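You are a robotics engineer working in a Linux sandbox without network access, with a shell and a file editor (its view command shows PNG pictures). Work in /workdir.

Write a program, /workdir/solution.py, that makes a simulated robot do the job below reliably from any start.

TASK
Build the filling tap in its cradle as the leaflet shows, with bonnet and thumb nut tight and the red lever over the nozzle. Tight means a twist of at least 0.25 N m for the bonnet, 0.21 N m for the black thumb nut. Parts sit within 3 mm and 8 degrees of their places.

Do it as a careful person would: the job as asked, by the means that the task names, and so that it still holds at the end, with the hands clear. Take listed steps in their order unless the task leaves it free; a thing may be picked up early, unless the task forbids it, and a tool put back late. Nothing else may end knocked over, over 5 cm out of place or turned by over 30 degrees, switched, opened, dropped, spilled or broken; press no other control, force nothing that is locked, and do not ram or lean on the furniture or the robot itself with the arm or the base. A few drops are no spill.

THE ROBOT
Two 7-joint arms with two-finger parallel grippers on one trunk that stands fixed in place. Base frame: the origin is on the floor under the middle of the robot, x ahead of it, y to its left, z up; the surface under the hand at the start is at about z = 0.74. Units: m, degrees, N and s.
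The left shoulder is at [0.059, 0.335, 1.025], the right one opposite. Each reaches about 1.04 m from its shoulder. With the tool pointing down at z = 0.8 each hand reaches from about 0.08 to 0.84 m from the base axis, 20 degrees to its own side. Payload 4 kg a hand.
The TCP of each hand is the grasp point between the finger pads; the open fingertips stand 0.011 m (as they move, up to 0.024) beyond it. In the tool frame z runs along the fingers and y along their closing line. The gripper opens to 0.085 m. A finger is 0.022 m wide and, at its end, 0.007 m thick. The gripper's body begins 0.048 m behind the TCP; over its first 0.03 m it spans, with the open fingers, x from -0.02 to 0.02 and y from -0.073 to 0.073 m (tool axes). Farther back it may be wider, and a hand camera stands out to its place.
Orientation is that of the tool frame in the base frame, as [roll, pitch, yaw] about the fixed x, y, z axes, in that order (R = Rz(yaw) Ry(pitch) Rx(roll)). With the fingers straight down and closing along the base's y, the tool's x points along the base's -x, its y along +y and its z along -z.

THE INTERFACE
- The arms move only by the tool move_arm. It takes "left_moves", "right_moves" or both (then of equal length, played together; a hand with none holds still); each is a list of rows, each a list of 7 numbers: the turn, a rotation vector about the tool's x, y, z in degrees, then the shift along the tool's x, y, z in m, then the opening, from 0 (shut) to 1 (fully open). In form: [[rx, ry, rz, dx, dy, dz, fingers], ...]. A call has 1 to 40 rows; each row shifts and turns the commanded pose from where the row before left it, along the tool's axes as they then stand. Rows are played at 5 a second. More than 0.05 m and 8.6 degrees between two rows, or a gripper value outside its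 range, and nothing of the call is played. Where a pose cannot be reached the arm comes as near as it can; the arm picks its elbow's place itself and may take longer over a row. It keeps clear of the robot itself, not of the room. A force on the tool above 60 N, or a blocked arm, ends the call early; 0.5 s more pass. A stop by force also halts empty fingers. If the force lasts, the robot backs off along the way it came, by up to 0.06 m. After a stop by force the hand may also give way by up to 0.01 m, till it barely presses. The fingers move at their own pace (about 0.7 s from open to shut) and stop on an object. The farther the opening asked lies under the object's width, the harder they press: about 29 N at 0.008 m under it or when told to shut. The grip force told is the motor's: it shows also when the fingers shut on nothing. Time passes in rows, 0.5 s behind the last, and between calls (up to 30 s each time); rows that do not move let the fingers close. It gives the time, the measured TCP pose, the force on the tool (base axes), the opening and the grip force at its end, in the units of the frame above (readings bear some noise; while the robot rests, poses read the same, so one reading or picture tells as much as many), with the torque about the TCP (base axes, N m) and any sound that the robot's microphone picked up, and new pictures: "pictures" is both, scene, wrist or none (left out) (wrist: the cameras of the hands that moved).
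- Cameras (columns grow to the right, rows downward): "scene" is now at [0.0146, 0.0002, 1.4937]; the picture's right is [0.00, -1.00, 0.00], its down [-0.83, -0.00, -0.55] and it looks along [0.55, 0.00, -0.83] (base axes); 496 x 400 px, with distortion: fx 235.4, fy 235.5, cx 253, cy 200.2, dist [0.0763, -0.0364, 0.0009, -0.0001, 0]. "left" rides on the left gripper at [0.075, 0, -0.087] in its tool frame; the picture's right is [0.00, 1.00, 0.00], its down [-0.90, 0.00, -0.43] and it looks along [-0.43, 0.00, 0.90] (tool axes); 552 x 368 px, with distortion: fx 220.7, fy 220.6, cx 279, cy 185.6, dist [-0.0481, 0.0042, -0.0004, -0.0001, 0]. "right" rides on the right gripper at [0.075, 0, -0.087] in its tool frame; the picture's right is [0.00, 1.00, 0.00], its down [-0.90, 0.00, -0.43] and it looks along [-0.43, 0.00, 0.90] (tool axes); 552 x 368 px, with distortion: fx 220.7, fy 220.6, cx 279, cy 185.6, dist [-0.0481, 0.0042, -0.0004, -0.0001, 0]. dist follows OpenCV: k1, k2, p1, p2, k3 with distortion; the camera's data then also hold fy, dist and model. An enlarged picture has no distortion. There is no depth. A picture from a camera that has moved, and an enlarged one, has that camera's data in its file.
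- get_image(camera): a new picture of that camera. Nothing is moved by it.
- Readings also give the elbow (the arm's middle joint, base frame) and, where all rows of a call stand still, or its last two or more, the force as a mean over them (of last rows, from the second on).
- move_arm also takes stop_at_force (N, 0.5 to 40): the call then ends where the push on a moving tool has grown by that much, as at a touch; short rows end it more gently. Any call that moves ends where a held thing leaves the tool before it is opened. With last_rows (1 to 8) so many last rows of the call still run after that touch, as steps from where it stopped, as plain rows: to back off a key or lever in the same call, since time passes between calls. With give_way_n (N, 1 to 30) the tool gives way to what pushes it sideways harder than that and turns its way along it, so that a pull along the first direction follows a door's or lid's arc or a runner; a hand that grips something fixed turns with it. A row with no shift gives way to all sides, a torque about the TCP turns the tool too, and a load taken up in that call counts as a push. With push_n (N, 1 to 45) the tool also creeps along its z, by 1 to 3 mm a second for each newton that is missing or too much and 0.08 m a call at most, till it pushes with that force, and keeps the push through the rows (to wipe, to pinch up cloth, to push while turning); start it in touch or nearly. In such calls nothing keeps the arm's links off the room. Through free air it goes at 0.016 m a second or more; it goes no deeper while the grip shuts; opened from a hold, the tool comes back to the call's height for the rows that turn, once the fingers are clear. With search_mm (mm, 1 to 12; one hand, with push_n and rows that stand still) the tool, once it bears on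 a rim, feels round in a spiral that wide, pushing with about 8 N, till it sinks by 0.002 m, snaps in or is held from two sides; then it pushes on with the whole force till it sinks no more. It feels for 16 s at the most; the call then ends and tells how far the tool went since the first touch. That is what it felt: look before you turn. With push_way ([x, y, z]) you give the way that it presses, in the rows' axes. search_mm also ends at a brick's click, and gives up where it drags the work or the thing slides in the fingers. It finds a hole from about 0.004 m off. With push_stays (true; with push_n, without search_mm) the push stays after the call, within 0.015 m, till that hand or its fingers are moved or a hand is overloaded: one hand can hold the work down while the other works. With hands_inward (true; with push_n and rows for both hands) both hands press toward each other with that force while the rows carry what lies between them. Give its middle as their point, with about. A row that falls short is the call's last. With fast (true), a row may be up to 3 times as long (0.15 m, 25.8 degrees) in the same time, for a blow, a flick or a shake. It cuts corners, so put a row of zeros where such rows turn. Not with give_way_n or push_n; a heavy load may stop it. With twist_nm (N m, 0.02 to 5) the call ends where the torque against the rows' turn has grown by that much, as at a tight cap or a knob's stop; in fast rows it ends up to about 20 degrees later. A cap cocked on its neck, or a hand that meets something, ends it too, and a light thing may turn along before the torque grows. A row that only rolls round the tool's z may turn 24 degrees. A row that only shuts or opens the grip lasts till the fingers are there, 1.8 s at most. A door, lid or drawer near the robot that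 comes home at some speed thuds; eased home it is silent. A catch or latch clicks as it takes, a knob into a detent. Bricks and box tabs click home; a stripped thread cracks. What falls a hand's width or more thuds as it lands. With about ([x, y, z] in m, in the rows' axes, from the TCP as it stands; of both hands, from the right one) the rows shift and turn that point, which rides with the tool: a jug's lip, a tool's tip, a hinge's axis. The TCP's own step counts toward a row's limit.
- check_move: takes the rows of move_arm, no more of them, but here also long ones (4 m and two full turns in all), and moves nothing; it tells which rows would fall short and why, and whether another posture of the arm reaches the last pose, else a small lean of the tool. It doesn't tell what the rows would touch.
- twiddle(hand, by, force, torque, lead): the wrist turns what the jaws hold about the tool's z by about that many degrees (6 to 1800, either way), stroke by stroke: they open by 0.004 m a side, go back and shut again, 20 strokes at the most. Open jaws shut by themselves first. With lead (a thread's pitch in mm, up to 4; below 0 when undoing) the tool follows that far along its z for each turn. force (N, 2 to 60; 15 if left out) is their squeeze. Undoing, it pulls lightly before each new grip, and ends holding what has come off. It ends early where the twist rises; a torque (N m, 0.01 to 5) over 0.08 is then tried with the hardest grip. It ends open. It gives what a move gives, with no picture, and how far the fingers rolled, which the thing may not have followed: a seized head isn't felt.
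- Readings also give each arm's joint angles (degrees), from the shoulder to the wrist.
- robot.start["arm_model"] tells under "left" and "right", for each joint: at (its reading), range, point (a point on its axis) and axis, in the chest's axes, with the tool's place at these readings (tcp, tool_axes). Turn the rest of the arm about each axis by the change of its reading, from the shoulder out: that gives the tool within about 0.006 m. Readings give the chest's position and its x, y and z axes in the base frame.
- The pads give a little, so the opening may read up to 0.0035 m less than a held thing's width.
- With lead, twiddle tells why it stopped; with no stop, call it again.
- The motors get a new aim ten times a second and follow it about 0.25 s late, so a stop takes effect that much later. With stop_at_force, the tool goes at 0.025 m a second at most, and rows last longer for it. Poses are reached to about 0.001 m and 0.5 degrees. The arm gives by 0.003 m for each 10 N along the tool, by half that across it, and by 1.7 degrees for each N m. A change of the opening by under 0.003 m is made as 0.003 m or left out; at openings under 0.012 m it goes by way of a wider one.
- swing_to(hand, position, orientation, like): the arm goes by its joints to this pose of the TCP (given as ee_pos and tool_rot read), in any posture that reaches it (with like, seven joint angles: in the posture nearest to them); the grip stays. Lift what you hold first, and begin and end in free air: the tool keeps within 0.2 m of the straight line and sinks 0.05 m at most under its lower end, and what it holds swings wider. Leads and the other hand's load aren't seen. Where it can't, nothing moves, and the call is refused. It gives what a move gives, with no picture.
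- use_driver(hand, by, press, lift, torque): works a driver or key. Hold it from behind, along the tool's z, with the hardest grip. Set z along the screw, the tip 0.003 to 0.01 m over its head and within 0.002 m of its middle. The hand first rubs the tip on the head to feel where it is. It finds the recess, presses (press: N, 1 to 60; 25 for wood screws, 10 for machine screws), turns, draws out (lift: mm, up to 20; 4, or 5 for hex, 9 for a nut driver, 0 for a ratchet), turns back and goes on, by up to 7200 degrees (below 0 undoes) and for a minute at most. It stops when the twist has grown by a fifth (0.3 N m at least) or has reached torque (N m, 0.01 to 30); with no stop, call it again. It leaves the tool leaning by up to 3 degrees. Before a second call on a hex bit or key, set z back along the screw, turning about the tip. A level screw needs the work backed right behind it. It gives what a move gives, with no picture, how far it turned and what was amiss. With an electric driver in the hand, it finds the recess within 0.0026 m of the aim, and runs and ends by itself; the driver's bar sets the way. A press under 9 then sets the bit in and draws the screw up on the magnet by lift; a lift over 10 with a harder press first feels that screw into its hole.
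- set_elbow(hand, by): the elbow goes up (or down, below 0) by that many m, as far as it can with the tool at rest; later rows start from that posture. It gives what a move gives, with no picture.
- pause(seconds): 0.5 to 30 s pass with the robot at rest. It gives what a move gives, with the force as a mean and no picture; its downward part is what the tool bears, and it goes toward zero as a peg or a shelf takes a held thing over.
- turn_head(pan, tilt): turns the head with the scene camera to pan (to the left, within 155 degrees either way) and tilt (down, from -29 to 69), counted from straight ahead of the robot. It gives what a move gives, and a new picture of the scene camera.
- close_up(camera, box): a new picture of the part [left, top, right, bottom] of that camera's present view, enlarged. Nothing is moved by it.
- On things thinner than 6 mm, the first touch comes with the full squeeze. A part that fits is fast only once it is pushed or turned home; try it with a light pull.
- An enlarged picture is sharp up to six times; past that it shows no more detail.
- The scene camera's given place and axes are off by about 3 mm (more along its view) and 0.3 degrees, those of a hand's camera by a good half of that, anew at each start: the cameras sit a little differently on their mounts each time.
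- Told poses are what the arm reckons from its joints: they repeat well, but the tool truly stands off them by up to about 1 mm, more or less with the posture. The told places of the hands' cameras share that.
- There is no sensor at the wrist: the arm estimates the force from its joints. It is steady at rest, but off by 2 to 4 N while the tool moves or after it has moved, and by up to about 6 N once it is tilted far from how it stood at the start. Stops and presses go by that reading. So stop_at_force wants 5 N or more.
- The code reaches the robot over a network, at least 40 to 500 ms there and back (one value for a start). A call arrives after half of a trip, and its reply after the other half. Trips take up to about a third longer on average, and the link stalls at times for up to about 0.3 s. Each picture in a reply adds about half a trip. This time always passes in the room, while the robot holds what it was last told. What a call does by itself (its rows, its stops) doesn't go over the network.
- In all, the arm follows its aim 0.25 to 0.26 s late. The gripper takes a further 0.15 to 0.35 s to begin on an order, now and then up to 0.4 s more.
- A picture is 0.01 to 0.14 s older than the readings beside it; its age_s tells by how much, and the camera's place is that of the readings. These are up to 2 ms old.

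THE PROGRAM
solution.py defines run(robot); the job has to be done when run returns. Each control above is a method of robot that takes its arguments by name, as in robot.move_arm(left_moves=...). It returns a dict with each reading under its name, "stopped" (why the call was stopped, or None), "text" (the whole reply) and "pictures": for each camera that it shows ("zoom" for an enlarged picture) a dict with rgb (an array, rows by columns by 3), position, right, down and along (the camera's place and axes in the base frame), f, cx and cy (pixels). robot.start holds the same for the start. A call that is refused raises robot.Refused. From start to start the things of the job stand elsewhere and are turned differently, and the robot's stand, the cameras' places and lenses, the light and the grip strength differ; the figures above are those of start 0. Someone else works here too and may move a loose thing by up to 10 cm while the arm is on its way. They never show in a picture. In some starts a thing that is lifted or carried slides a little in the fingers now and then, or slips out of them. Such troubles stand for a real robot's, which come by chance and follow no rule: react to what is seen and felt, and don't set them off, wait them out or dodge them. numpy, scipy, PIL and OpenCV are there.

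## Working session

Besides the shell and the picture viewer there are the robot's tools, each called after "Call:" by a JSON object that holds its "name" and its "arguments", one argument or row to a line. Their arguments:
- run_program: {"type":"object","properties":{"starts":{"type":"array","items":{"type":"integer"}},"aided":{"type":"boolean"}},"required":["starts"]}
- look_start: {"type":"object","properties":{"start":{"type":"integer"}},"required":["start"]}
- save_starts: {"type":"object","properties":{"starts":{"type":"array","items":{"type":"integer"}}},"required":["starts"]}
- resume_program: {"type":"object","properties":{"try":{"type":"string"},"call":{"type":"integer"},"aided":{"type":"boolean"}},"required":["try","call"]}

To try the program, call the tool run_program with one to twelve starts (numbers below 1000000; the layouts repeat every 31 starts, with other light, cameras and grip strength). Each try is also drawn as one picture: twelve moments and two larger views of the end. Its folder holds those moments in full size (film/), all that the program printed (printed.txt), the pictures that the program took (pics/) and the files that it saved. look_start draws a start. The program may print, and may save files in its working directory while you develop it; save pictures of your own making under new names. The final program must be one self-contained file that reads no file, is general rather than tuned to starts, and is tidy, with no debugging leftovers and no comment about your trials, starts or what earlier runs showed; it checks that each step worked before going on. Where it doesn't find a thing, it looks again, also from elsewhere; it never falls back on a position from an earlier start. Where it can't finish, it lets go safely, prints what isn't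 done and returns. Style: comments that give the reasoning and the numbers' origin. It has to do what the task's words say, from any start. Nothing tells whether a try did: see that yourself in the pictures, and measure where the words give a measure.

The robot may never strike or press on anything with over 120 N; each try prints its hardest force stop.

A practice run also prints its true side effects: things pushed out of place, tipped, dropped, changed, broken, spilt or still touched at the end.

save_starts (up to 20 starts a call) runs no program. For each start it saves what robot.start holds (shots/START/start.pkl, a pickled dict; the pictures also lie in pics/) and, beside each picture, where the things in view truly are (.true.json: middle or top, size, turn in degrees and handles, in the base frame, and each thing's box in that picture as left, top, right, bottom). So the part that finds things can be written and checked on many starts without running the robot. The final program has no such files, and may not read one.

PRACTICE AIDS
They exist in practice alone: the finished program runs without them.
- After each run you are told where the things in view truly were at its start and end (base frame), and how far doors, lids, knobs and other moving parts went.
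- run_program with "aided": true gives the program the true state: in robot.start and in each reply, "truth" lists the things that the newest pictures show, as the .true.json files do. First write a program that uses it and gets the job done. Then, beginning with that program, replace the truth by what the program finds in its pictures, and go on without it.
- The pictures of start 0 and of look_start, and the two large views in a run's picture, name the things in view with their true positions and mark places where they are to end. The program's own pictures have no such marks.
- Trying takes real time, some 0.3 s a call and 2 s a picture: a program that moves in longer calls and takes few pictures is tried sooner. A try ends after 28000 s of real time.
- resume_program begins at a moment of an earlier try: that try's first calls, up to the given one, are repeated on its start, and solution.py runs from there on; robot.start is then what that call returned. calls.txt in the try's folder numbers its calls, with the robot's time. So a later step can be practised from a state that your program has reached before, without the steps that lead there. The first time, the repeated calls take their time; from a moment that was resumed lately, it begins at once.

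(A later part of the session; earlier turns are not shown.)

Call:
{"name": "run_program", "arguments": {
  "starts": [70,72,74,76,77,78,79,81,82,95],
  "aided": true
}}

```text
start 70: the program ran to its end; ended at 1748 s after 715 calls; force stops 0; side effects: none; picture: runs/042_start70/film.png
truly, at the start (base frame, m): seat ring middle [0.517, 0.175, 0.766], turned -90.0 degrees; seat ring middle [0.517, 0.12, 0.766], turned -90.0 degrees; ball stem middle [0.531, 0.068, 0.8], turned 134.0 degrees; bonnet gasket middle [0.686, 0.155, 0.76], turned -90.0 degrees; stem packing middle [0.554, 0.147, 0.755], turned 74.0 degrees; gland collar middle [0.468, -0.065, 0.753], turned -113.0 degrees; lever washer middle [0.511, -0.075, 0.759], turned -90.0 degrees; red lever middle [0.511, -0.193, 0.762], turned -90.0 degrees; bonnet middle [0.722, -0.115, 0.762], turned 166.0 degrees; black thumb nut middle [0.65, -0.197, 0.756], turned -139.0 degrees; valve casting middle [0.611, -0.051, 0.796], turned -90.0 degrees; green work board middle [0.601, -0.05, 0.761], turned -90.0 degrees
truly, at the end (base frame, m): seat ring middle [0.611, -0.05, 0.777], turned -91.0 degrees; seat ring middle [0.613, -0.016, 0.777], turned -91.0 degrees; ball stem middle [0.612, -0.034, 0.806], turned 83.0 degrees; bonnet gasket middle [0.612, -0.033, 0.798], turned -115.0 degrees; stem packing middle [0.612, -0.033, 0.822], turned -75.0 degrees; gland collar middle [0.612, -0.033, 0.83], turned -106.0 degrees; lever washer middle [0.613, -0.034, 0.844], turned -78.0 degrees; red lever middle [0.613, -0.089, 0.838], turned -89.0 degrees; bonnet middle [0.612, -0.033, 0.812], turned -96.0 degrees; black thumb nut middle [0.613, -0.034, 0.852], turned -153.0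 degrees
The blue seat ring: it slipped out of the fingers.
The blue seat ring: it slipped out of the fingers.
The ball stem: it slipped out of the fingers.
The bonnet: it slipped out of the fingers.
The red lever: it slipped out of the fingers.
The red lever: it slipped out of the fingers.
The washer: it slipped out of the fingers.
The washer: the fingers closed to 0 mm, not to 22 mm.
The washer: the fingers closed to 0 mm, not to 22 mm.
The washer: it slipped out of the fingers.
The tap is built.
calls 715 sim 1747.6 real 3587 built 10

start 72: the program ran to its end; ended at 1773 s after 779 calls; force stops 0; side effects: none; picture: runs/042_start72/film.png
truly, at the start (base frame, m): seat ring middle [0.517, 0.175, 0.766], turned -90.0 degrees; seat ring middle [0.517, 0.12, 0.766], turned -90.0 degrees; ball stem middle [0.596, 0.165, 0.8], turned -90.0 degrees; bonnet gasket middle [0.686, 0.155, 0.76], turned -90.0 degrees; stem packing middle [0.53, 0.025, 0.755], turned 6.0 degrees; gland collar middle [0.552, -0.228, 0.753], turned 45.0 degrees; lever washer middle [0.511, -0.075, 0.759], turned -90.0 degrees; red lever middle [0.511, -0.193, 0.762], turned -90.0 degrees; bonnet middle [0.702, -0.153, 0.762], turned 59.0 degrees; black thumb nut middle [0.622, -0.258, 0.756], turned -84.0 degrees; valve casting middle [0.611, -0.051, 0.796], turned -90.0 degrees; green work board middle [0.601, -0.05, 0.761], turned -90.0 degrees
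truly, at the end (base frame, m): seat ring middle [0.611, -0.052, 0.777], turned -90.0 degrees; seat ring middle [0.611, -0.017, 0.777], turned -90.0 degrees; ball stem middle [0.612, -0.035, 0.806], turned -96.0 degrees; bonnet gasket middle [0.612, -0.034, 0.798], turned -121.0 degrees; stem packing middle [0.612, -0.035, 0.822], turned 40.0 degrees; gland collar middle [0.612, -0.035, 0.83], turned 56.0 degrees; lever washer middle [0.612, -0.035, 0.844], turned -61.0 degrees; red lever middle [0.613, -0.09, 0.838], turned -89.0 degrees; bonnet middle [0.612, -0.034, 0.812], turned 84.0 degrees; black thumb nut middle [0.612, -0.036, 0.852], turned -96.0 degrees
The blue seat ring: it slipped out of the fingers.
The ball stem: it slipped out of the fingers.
The yellow packing: it slipped out of the fingers.
The red lever: it slipped out of the fingers.
The red lever: no hand can get at it.
The red lever: no hand can get at it.
The red lever: no hand can get at it.
The tap is built.
calls 779 sim 1772.7 real 4147 built 10

start 74: the program ran to its end; ended at 1065 s after 594 calls; force stops 0; side effects: none; picture: runs/042_start74/film.png
truly, at the start (base frame, m): seat ring middle [0.517, 0.175, 0.766], turned -90.0 degrees; seat ring middle [0.517, 0.12, 0.766], turned -90.0 degrees; ball stem middle [0.625, 0.199, 0.8], turned -169.0 degrees; bonnet gasket middle [0.686, 0.155, 0.76], turned -90.0 degrees; stem packing middle [0.553, 0.073, 0.755], turned 74.0 degrees; gland collar middle [0.476, -0.123, 0.753], turned -17.0 degrees; lever washer middle [0.511, -0.075, 0.759], turned -90.0 degrees; red lever middle [0.511, -0.193, 0.762], turned -90.0 degrees; bonnet middle [0.724, -0.164, 0.762], turned 82.0 degrees; black thumb nut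 middle [0.582, -0.183, 0.756], turned 41.0 degrees; valve casting middle [0.611, -0.051, 0.796], turned -90.0 degrees; green work board middle [0.601, -0.05, 0.761], turned -90.0 degrees
truly, at the end (base frame, m): seat ring middle [0.612, -0.018, 0.777], turned -90.0 degrees; seat ring middle [0.612, -0.051, 0.777], turned -90.0 degrees; ball stem middle [0.611, -0.035, 0.805], turned 90.0 degrees; bonnet gasket middle [0.663, 0.103, 0.756], turned -101.0 degrees; stem packing middle [0.553, 0.073, 0.755], turned 74.0 degrees; gland collar middle [0.476, -0.123, 0.753], turned -17.0 degrees; lever washer middle [0.511, -0.075, 0.759], turned -90.0 degrees; red lever middle [0.511, -0.193, 0.762], turned -90.0 degrees; bonnet middle [0.724, -0.164, 0.762], turned 82.0 degrees; black thumb nut middle [0.582, -0.183, 0.756], turned 41.0 degrees
The blue seat ring: it slipped out of the fingers.
solution.py:1807: UserWarning: Gimbal lock detected. Setting third angle to zero since it is not possible to uniquely determine all angles.
  if name=='search' and lost: log('  found %.0fs'%(time.process_time()-t0),*['%s %s%s;'%(p.name.split()[-1],None if p.where is None else rel(p.where)[:4].round().astype(int),' FALLEN'*[p.upright,*p.fallen].index(p.stance)) for p in lost])
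solution.py:1777: UserWarning: Gimbal lock detected. Setting third angle to zero since it is not possible to uniquely determine all angles.
  D.n+=1;n=shape_name(shape);log('fit#%d'%D.n,n,'%.2f'%s,rel(w),'spread',spread,'pics',[v.index for v in views])
The blue seat ring: the left arm stopped in row 34 (left hand): the arm was blocked (upper arm on something outside); the commanded pose is now the measured one.
The red gasket: it slipped out of the fingers.
The red gasket: the fingers met something on their way down.
The red gasket: the fingers met something on their way down.
The red gasket: the fingers met something on their way down.
The red gasket: the fingers met something on their way down.
The red gasket: it is not to be seen.
The red gasket: it is not to be seen.
The red gasket: it is not to be seen.
The red gasket: it is not to be seen.
The red gasket: it is not to be seen.
The red gasket: it is not to be seen.
The red gasket: it is not to be seen.
The tap is not finished: the red gasket is not as it should be. Parts that are not in it: red gasket, bonnet, yellow packing, brown collar, red lever, washer, black thumb nut.
calls 594 sim 1063.4 real 1365 built 3

start 76: the program ran to its end; ended at 1492 s after 594 calls; force stops 0; side effects: none; picture: runs/042_start76/film.png
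truly, at the start (base frame, m): seat ring middle [0.517, 0.275, 0.766], turned -90.0 degrees; seat ring middle [0.517, 0.22, 0.766], turned -90.0 degrees; ball stem middle [0.487, 0.157, 0.8], turned -14.0 degrees; bonnet gasket middle [0.686, 0.255, 0.76], turned -90.0 degrees; stem packing middle [0.468, -0.119, 0.755], turned -90.0 degrees; gland collar middle [0.47, -0.063, 0.753], turned 90.0 degrees; lever washer middle [0.511, 0.025, 0.759], turned -90.0 degrees; red lever middle [0.511, -0.093, 0.762], turned -90.0 degrees; bonnet middle [0.727, 0.005, 0.762], turned 12.0 degrees; black thumb nut middle [0.673, -0.148, 0.756], turned 152.0 degrees; valve casting middle [0.611, 0.049, 0.796], turned -90.0 degrees; green work board middle [0.601, 0.05, 0.761], turned -90.0 degrees
truly, at the end (base frame, m): seat ring middle [0.611, 0.048, 0.777], turned -89.0 degrees; seat ring middle [0.611, 0.081, 0.777], turned -89.0 degrees; ball stem middle [0.612, 0.065, 0.805], turned -88.0 degrees; bonnet gasket middle [0.611, 0.065, 0.798], turned -172.0 degrees; stem packing middle [0.612, 0.065, 0.822], turned -59.0 degrees; gland collar middle [0.612, 0.065, 0.83], turned 105.0 degrees; lever washer middle [0.581, -0.16, 0.751], turned -104.0 degrees; red lever middle [0.537, -0.044, 0.754], turned -112.0 degrees; bonnet middle [0.611, 0.065, 0.812], turned -36.0 degrees; black thumb nut middle [0.674, -0.148, 0.756], turned 152.0 degrees; blue water sample middle [0.397, -0.695, 0.754], turned -178.0 degrees
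The blue seat ring: it slipped out of the fingers.
The red gasket: it slipped out of the fingers.
The bonnet: it slipped out of the fingers.
The yellow packing: it slipped out of the fingers.
The red lever: it slipped out of the fingers.
The red lever: no hand can get at it.
The red lever: no hand can get at it.
The red lever: no hand can get at it.
The red lever: no hand can get at it.
The red lever: no hand can get at it.
The red lever: no hand can get at it.
The red lever: no hand can get at it.
The red lever: no hand can get at it.
The red lever: no hand can get at it.
The red lever: no hand can get at it.
The red lever: no hand can get at it.
The tap is not finished: the red lever is not as it should be. Parts that are not in it: red lever, washer, black thumb nut.
calls 594 sim 1492.2 real 2811 built 7

start 77: the program ran to its end; ended at 1217 s after 400 calls; force stops 0; side effects: none; picture: runs/042_start77/film.png
truly, at the start (base frame, m): seat ring middle [0.567, 0.125, 0.766], turned -90.0 degrees; seat ring middle [0.567, 0.07, 0.766], turned -90.0 degrees; ball stem middle [0.549, 0.168, 0.8], turned -149.0 degrees; bonnet gasket middle [0.736, 0.105, 0.76], turned -90.0 degrees; stem packing middle [0.618, 0.028, 0.755], turned 81.0 degrees; gland collar middle [0.561, -0.065, 0.753], turned -90.0 degrees; lever washer middle [0.561, -0.125, 0.759], turned -90.0 degrees; red lever middle [0.561, -0.243, 0.762], turned -90.0 degrees; bonnet middle [0.756, -0.071, 0.762], turned 177.0 degrees; black thumb nut middle [0.648, -0.241, 0.756], turned -173.0 degrees; valve casting middle [0.661, -0.101, 0.796], turned -90.0 degrees; green work board middle [0.651, -0.1, 0.761], turned -90.0 degrees
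truly, at the end (base frame, m): seat ring middle [0.662, -0.1, 0.777], turned -91.0 degrees; seat ring middle [0.662, -0.067, 0.777], turned -91.0 degrees; ball stem middle [0.661, -0.083, 0.805], turned -91.0 degrees; bonnet gasket middle [0.661, -0.084, 0.798], turned -166.0 degrees; stem packing middle [0.636, -0.016, 0.755], turned 101.0 degrees; gland collar middle [0.562, -0.065, 0.753], turned -90.0 degrees; lever washer middle [0.562, -0.125, 0.759], turned -90.0 degrees; red lever middle [0.562, -0.243, 0.762], turned -90.0 degrees; bonnet middle [0.662, -0.083, 0.812], turned -156.0 degrees; black thumb nut middle [0.649, -0.241, 0.756], turned -173.0 degrees
The blue seat ring: it slipped out of the fingers.
The ball stem: it slipped out of the fingers.
The red gasket: it slipped out of the fingers.
The yellow packing: it slipped out of the fingers.
The yellow packing: no hand can get at it.
The yellow packing: no hand can get at it.
The yellow packing: no hand can get at it.
The yellow packing: no hand can get at it.
The yellow packing: no hand can get at it.
The yellow packing: no hand can get at it.
The yellow packing: no hand can get at it.
The yellow packing: no hand can get at it.
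The yellow packing: no hand can get at it.
The yellow packing: no hand can get at it.
The yellow packing: no hand can get at it.
The tap is not finished: the yellow packing is not as it should be. Parts that are not in it: yellow packing, brown collar, red lever, washer, black thumb nut.
calls 400 sim 1217.1 real 2483 built 5

start 78: the program ran to its end; ended at 1640 s after 690 calls; force stops 0; side effects: none; picture: runs/042_start78/film.png
truly, at the start (base frame, m): seat ring middle [0.517, 0.225, 0.766], turned -90.0 degrees; seat ring middle [0.517, 0.17, 0.766], turned -90.0 degrees; ball stem middle [0.599, 0.255, 0.8], turned 104.0 degrees; bonnet gasket middle [0.686, 0.205, 0.76], turned -90.0 degrees; stem packing middle [0.472, 0.021, 0.755], turned 150.0 degrees; gland collar middle [0.556, 0.129, 0.753], turned -138.0 degrees; lever washer middle [0.511, -0.025, 0.759], turned -90.0 degrees; red lever middle [0.511, -0.143, 0.762], turned -90.0 degrees; bonnet middle [0.712, -0.12, 0.762], turned 34.0 degrees; black thumb nut middle [0.6, -0.145, 0.756], turned 26.0 degrees; valve casting middle [0.611, -0.001, 0.796], turned -90.0 degrees; green work board middle [0.601, 0.0, 0.761], turned -90.0 degrees
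truly, at the end (base frame, m): seat ring middle [0.611, -0.002, 0.777], turned -90.0 degrees; seat ring middle [0.61, 0.032, 0.777], turned -90.0 degrees; ball stem middle [0.612, 0.015, 0.805], turned 90.0 degrees; bonnet gasket middle [0.612, 0.015, 0.799], turned -121.0 degrees; stem packing middle [0.472, 0.021, 0.755], turned 150.0 degrees; gland collar middle [0.556, 0.129, 0.753], turned -138.0 degrees; lever washer middle [0.511, -0.025, 0.759], turned -90.0 degrees; red lever middle [0.511, -0.143, 0.762], turned -90.0 degrees; bonnet middle [0.717, -0.039, 0.762], turned 65.0 degrees; black thumb nut middle [0.6, -0.145, 0.756], turned 26.0 degrees; blue water sample middle [0.396, -0.745, 0.754], turned -178.0 degrees
The bonnet: the fingers closed to 0 mm, not to 44 mm.
The bonnet: it slipped out of the fingers.
The bonnet: it is not where it was seen before.
The bonnet: it is not where it was seen before.
The bonnet: it is not where it was seen before.
The bonnet: it is not where it was seen before.
The bonnet: it is not where it was seen before.
The bonnet: it is not to be seen.
The bonnet: it is not to be seen.
The bonnet: it is not to be seen.
The bonnet: it is not to be seen.
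The bonnet: it is not to be seen.
The tap is not finished: the bonnet is not as it should be. Parts that are not in it: bonnet, yellow packing, brown collar, red lever, washer, black thumb nut.
calls 690 sim 1639.2 real 2466 built 4

start 79: the program ran to its end; ended at 1948 s after 947 calls; force stops 0; side effects: none; picture: runs/042_start79/film.png
truly, at the start (base frame, m): seat ring middle [0.517, 0.275, 0.766], turned -90.0 degrees; seat ring middle [0.517, 0.22, 0.766], turned -90.0 degrees; ball stem middle [0.467, 0.174, 0.8], turned -114.0 degrees; bonnet gasket middle [0.686, 0.255, 0.76], turned -90.0 degrees; stem packing middle [0.503, 0.131, 0.755], turned -176.0 degrees; gland collar middle [0.574, -0.083, 0.753], turned -87.0 degrees; lever washer middle [0.511, 0.025, 0.759], turned -90.0 degrees; red lever middle [0.511, -0.093, 0.762], turned -90.0 degrees; bonnet middle [0.723, -0.126, 0.762], turned -164.0 degrees; black thumb nut middle [0.728, 0.069, 0.756], turned -24.0 degrees; valve casting middle [0.611, 0.049, 0.796], turned -90.0 degrees; green work board middle [0.601, 0.05, 0.761], turned -90.0 degrees
truly, at the end (base frame, m): seat ring middle [0.611, 0.081, 0.777], turned -90.0 degrees; seat ring middle [0.611, 0.048, 0.777], turned -91.0 degrees; ball stem middle [0.611, 0.064, 0.805], turned -92.0 degrees; bonnet gasket middle [0.611, 0.064, 0.798], turned 139.0 degrees; stem packing middle [0.611, 0.064, 0.822], turned -166.0 degrees; gland collar middle [0.597, 0.01, 0.793], turned -48.0 degrees; lever washer middle [0.511, 0.025, 0.759], turned -90.0 degrees; red lever middle [0.511, -0.093, 0.762], turned -90.0 degrees; bonnet middle [0.611, 0.064, 0.812], turned -157.0 degrees; black thumb nut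 middle [0.702, 0.079, 0.756], turned 110.0 degrees; blue water sample middle [0.397, -0.695, 0.754], turned -178.0 degrees
The blue seat ring: it slipped out of the fingers.
solution.py:1807: UserWarning: Gimbal lock detected. Setting third angle to zero since it is not possible to uniquely determine all angles.
  if name=='search' and lost: log('  found %.0fs'%(time.process_time()-t0),*['%s %s%s;'%(p.name.split()[-1],None if p.where is None else rel(p.where)[:4].round().astype(int),' FALLEN'*[p.upright,*p.fallen].index(p.stance)) for p in lost])
solution.py:1777: UserWarning: Gimbal lock detected. Setting third angle to zero since it is not possible to uniquely determine all angles.
  D.n+=1;n=shape_name(shape);log('fit#%d'%D.n,n,'%.2f'%s,rel(w),'spread',spread,'pics',[v.index for v in views])
The ball stem: it slipped out of the fingers.
The ball stem: no hand can get at it.
The red gasket: it slipped out of the fingers.
The bonnet: it slipped out of the fingers.
The brown collar: it slipped out of the fingers.
The brown collar: the fingers closed to 12 mm, not to 26 mm.
The brown collar: the fingers closed to 12 mm, not to 26 mm.
The brown collar: it is not where it was seen before.
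The brown collar: it is not where it was seen before.
The brown collar: the fingers closed to 12 mm, not to 26 mm.
The brown collar: it is not where it was seen before.
The brown collar: it is not to be seen.
The brown collar: it is not to be seen.
The brown collar: it is not to be seen.
The brown collar: it is not to be seen.
The brown collar: it is not to be seen.
The tap is not finished: the brown collar is not as it should be. Parts that are not in it: brown collar, red lever, washer, black thumb nut.
calls 947 sim 1947.1 real 3264 built 6

start 81: the program ran to its end; ended at 1181 s after 548 calls; force stops 0; side effects: none; picture: runs/042_start81/film.png
truly, at the start (base frame, m): seat ring middle [0.567, 0.225, 0.766], turned -90.0 degrees; seat ring middle [0.567, 0.17, 0.766], turned -90.0 degrees; ball stem middle [0.584, 0.106, 0.8], turned -170.0 degrees; bonnet gasket middle [0.736, 0.205, 0.76], turned -90.0 degrees; stem packing middle [0.563, -0.247, 0.755], turned -171.0 degrees; gland collar middle [0.7, 0.266, 0.753], turned -43.0 degrees; lever washer middle [0.561, -0.025, 0.759], turned -90.0 degrees; red lever middle [0.561, -0.143, 0.762], turned -90.0 degrees; bonnet middle [0.759, -0.13, 0.762], turned 98.0 degrees; black thumb nut middle [0.751, -0.008, 0.756], turned 119.0 degrees; valve casting middle [0.661, -0.001, 0.796], turned -90.0 degrees; green work board middle [0.651, 0.0, 0.761], turned -90.0 degrees
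truly, at the end (base frame, m): seat ring middle [0.589, 0.05, 0.777], turned -80.0 degrees; seat ring middle [0.193, 0.046, 0.062], turned -68.0 degrees; ball stem middle [0.563, 0.132, 0.761], turned 47.0 degrees; bonnet gasket middle [0.634, 0.23, 0.76], turned -80.0 degrees; stem packing middle [0.545, -0.245, 0.755], turned -161.0 degrees; gland collar middle [0.588, 0.284, 0.753], turned -33.0 degrees; lever washer middle [0.503, -0.027, 0.759], turned -80.0 degrees; red lever middle [0.524, -0.143, 0.762], turned -80.0 degrees; bonnet middle [0.716, -0.095, 0.762], turned 108.0 degrees; black thumb nut middle [0.687, 0.024, 0.756], turned 129.0 degrees; blue water sample middle [0.447, -0.745, 0.754], turned -178.0 degrees
The blue seat ring: it slipped out of the fingers.
The blue seat ring: it slipped out of the fingers.
The blue seat ring: it is not where it was seen before.
The blue seat ring: it is not where it was seen before.
The blue seat ring: the fingers closed to 0 mm, not to 5 mm.
The blue seat ring: it is not to be seen.
The blue seat ring: it is not to be seen.
The blue seat ring: it is not to be seen.
The blue seat ring: it is not where it was seen before.
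The blue seat ring: it is not to be seen.
The blue seat ring: it is not in the tap.
The blue seat ring: it is not to be seen.
The blue seat ring: it is not in the tap.
The tap is not finished: the blue seat ring is not as it should be. Parts that are not in it: blue seat ring, ball stem, red gasket, bonnet, yellow packing, brown collar, red lever, washer, black thumb nut.
calls 548 sim 1180.8 real 1766 built 1

start 82: the program ran to its end; ended at 1432 s after 592 calls; force stops 0; side effects: none; picture: runs/042_start82/film.png
truly, at the start (base frame, m): seat ring middle [0.567, 0.175, 0.766], turned -90.0 degrees; seat ring middle [0.567, 0.12, 0.766], turned -90.0 degrees; ball stem middle [0.551, 0.037, 0.8], turned -101.0 degrees; bonnet gasket middle [0.736, 0.155, 0.76], turned -90.0 degrees; stem packing middle [0.579, -0.035, 0.755], turned 104.0 degrees; gland collar middle [0.614, 0.211, 0.753], turned 119.0 degrees; lever washer middle [0.561, -0.075, 0.759], turned -90.0 degrees; red lever middle [0.561, -0.193, 0.762], turned -90.0 degrees; bonnet middle [0.77, -0.239, 0.762], turned -78.0 degrees; black thumb nut middle [0.674, -0.258, 0.756], turned -11.0 degrees; valve casting middle [0.661, -0.051, 0.796], turned -90.0 degrees; green work board middle [0.651, -0.05, 0.761], turned -90.0 degrees
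truly, at the end (base frame, m): seat ring middle [0.66, -0.053, 0.777], turned -91.0 degrees; seat ring middle [0.66, -0.019, 0.777], turned -91.0 degrees; ball stem middle [0.661, -0.036, 0.806], turned -97.0 degrees; bonnet gasket middle [0.662, -0.036, 0.798], turned -78.0 degrees; stem packing middle [0.661, -0.036, 0.822], turned 100.0 degrees; gland collar middle [0.661, -0.036, 0.83], turned 174.0 degrees; lever washer middle [0.661, -0.036, 0.844], turned -19.0 degrees; red lever middle [0.661, -0.092, 0.838], turned -90.0 degrees; bonnet middle [0.661, -0.036, 0.812], turned -39.0 degrees; black thumb nut middle [0.661, -0.037, 0.852], turned -45.0 degrees
The blue seat ring: it slipped out of the fingers.
The blue seat ring: it slipped out of the fingers.
The ball stem: it slipped out of the fingers.
The red lever: it slipped out of the fingers.
The washer: the fingers closed to 0 mm, not to 22 mm.
The washer: it slipped out of the fingers.
The black thumb nut: it slipped out of the fingers.
The tap is built.
calls 592 sim 1432.3 real 3156 built 10

start 95: the program ran to its end; ended at 1075 s after 468 calls; force stops 0; side effects: none; picture: runs/042_start95/film.png
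truly, at the start (base frame, m): seat ring middle [0.617, 0.275, 0.766], turned -90.0 degrees; seat ring middle [0.617, 0.22, 0.766], turned -90.0 degrees; ball stem middle [0.664, 0.216, 0.8], turned -4.0 degrees; bonnet gasket middle [0.786, 0.255, 0.76], turned -90.0 degrees; stem packing middle [0.567, 0.072, 0.755], turned -63.0 degrees; gland collar middle [0.564, 0.131, 0.753], turned -131.0 degrees; lever washer middle [0.611, 0.025, 0.759], turned -90.0 degrees; red lever middle [0.611, -0.093, 0.762], turned -90.0 degrees; bonnet middle [0.807, -0.072, 0.762], turned -3.0 degrees; black thumb nut middle [0.693, -0.085, 0.756], turned -78.0 degrees; valve casting middle [0.711, 0.049, 0.796], turned -90.0 degrees; green work board middle [0.701, 0.05, 0.761], turned -90.0 degrees
truly, at the end (base frame, m): seat ring middle [0.712, 0.048, 0.777], turned -90.0 degrees; seat ring middle [0.711, 0.082, 0.777], turned -90.0 degrees; ball stem middle [0.712, 0.064, 0.806], turned -97.0 degrees; bonnet gasket middle [0.712, 0.065, 0.798], turned -91.0 degrees; stem packing middle [0.712, 0.064, 0.822], turned -49.0 degrees; gland collar middle [0.712, 0.064, 0.83], turned -133.0 degrees; lever washer middle [0.712, 0.064, 0.844], turned -140.0 degrees; red lever middle [0.713, 0.009, 0.838], turned -89.0 degrees; bonnet middle [0.712, 0.065, 0.812], turned 22.0 degrees; black thumb nut middle [0.712, 0.063, 0.852], turned 173.0 degrees; blue water sample middle [0.497, -0.695, 0.754], turned -178.0 degrees
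The blue seat ring: it slipped out of the fingers.
The washer: it slipped out of the fingers.
The tap is built.
calls 468 sim 1075.0 real 2275 built 10
```

```bash
cd /workdir; ls; wc -l src/*.py; cat mk.sh; cat /tmp/wide.txt | tail -30
```

```text
dev
lay.py
mk.sh
pics
runs
shots
solution.py
src
start0
  123 src/1_head.py
  285 src/2_seeing.py
  258 src/3_parts.py
  226 src/4_arm.py
  814 src/5_job.py
 1706 total
#!/bin/bash
# mk.sh [dev suffix files]: concatenates the program
cd /workdir && cat src/[1-5]_*.py "$@" > solution.py && python3 -m py_compile solution.py && rm -rf __pycache__ && wc -l solution.py
    (-121, 24, 173) U* D[-166   24] D[-121   24] D[-166   24] D[-121   24] D[-166   24] D[-121   24] False
red gasket 0 ok 30/30 mean steps 0.0 t 0
bonnet 0 ok 30/30 mean steps 0.1 t 0
yellow packing 0 ok 29/30 mean steps 0.2 t 4
    (79, 25, -134) X False
washer 0 ok 27/30 mean steps 0.8 t 9
    (-26, 88, 48) D[19 87] D[-26  88] D[19 87] D[-26  88] D[19 87] D[-26  88] D[19 87] False
    (56, 71, 99) D[13 84] D[-32  84] D[13 84] D[-32  84] D[13 84] D[-32  84] D[13 84] False
    (-11, 77, -81) X False
black thumb nut 0 ok 30/30 mean steps 0.1 t 2
red lever 0 ok 30/30 mean steps 0.2 t 1
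ball stem 0 ok 30/30 mean steps 0.0 t 0
red gasket 0 ok 30/30 mean steps 0.0 t 0
bonnet 0 ok 30/30 mean steps 0.0 t 0
yellow packing 0 ok 30/30 mean steps 0.0 t 0
washer 0 ok 30/30 mean steps 0.0 t 1
black thumb nut 0 ok 30/30 mean steps 0.0 t 0
red lever 0 ok 30/30 mean steps 0.6 t 5
ball stem 0 ok 30/30 mean steps 0.0 t 0
ball stem 1 ok 29/30 mean steps 2.0 t 10
    (-135, 13, -127) U* D[-96  35] S U True
    (59, -60, 20) U* U* D[ 20 -82] U* D[-25 -82] D[ -70 -159] U False
red gasket 0 ok 30/30 mean steps 0.0 t 0
bonnet 0 ok 30/30 mean steps 0.1 t 0
yellow packing 0 ok 29/30 mean steps 0.2 t 6
    (79, 25, -134) X False
washer 0 ok 28/30 mean steps 0.7 t 6
    (-26, 88, 48) U* D[19 88] D[-26  88] D[19 88] D[-26  88] D[19 88] D[-26  88] False
    (-11, 77, -81) U* D[32 88] D[-13  88] D[32 88] D[-13  88] D[32 88] D[-13  88] False
black thumb nut 0 ok 30/30 mean steps 0.1 t 1
```

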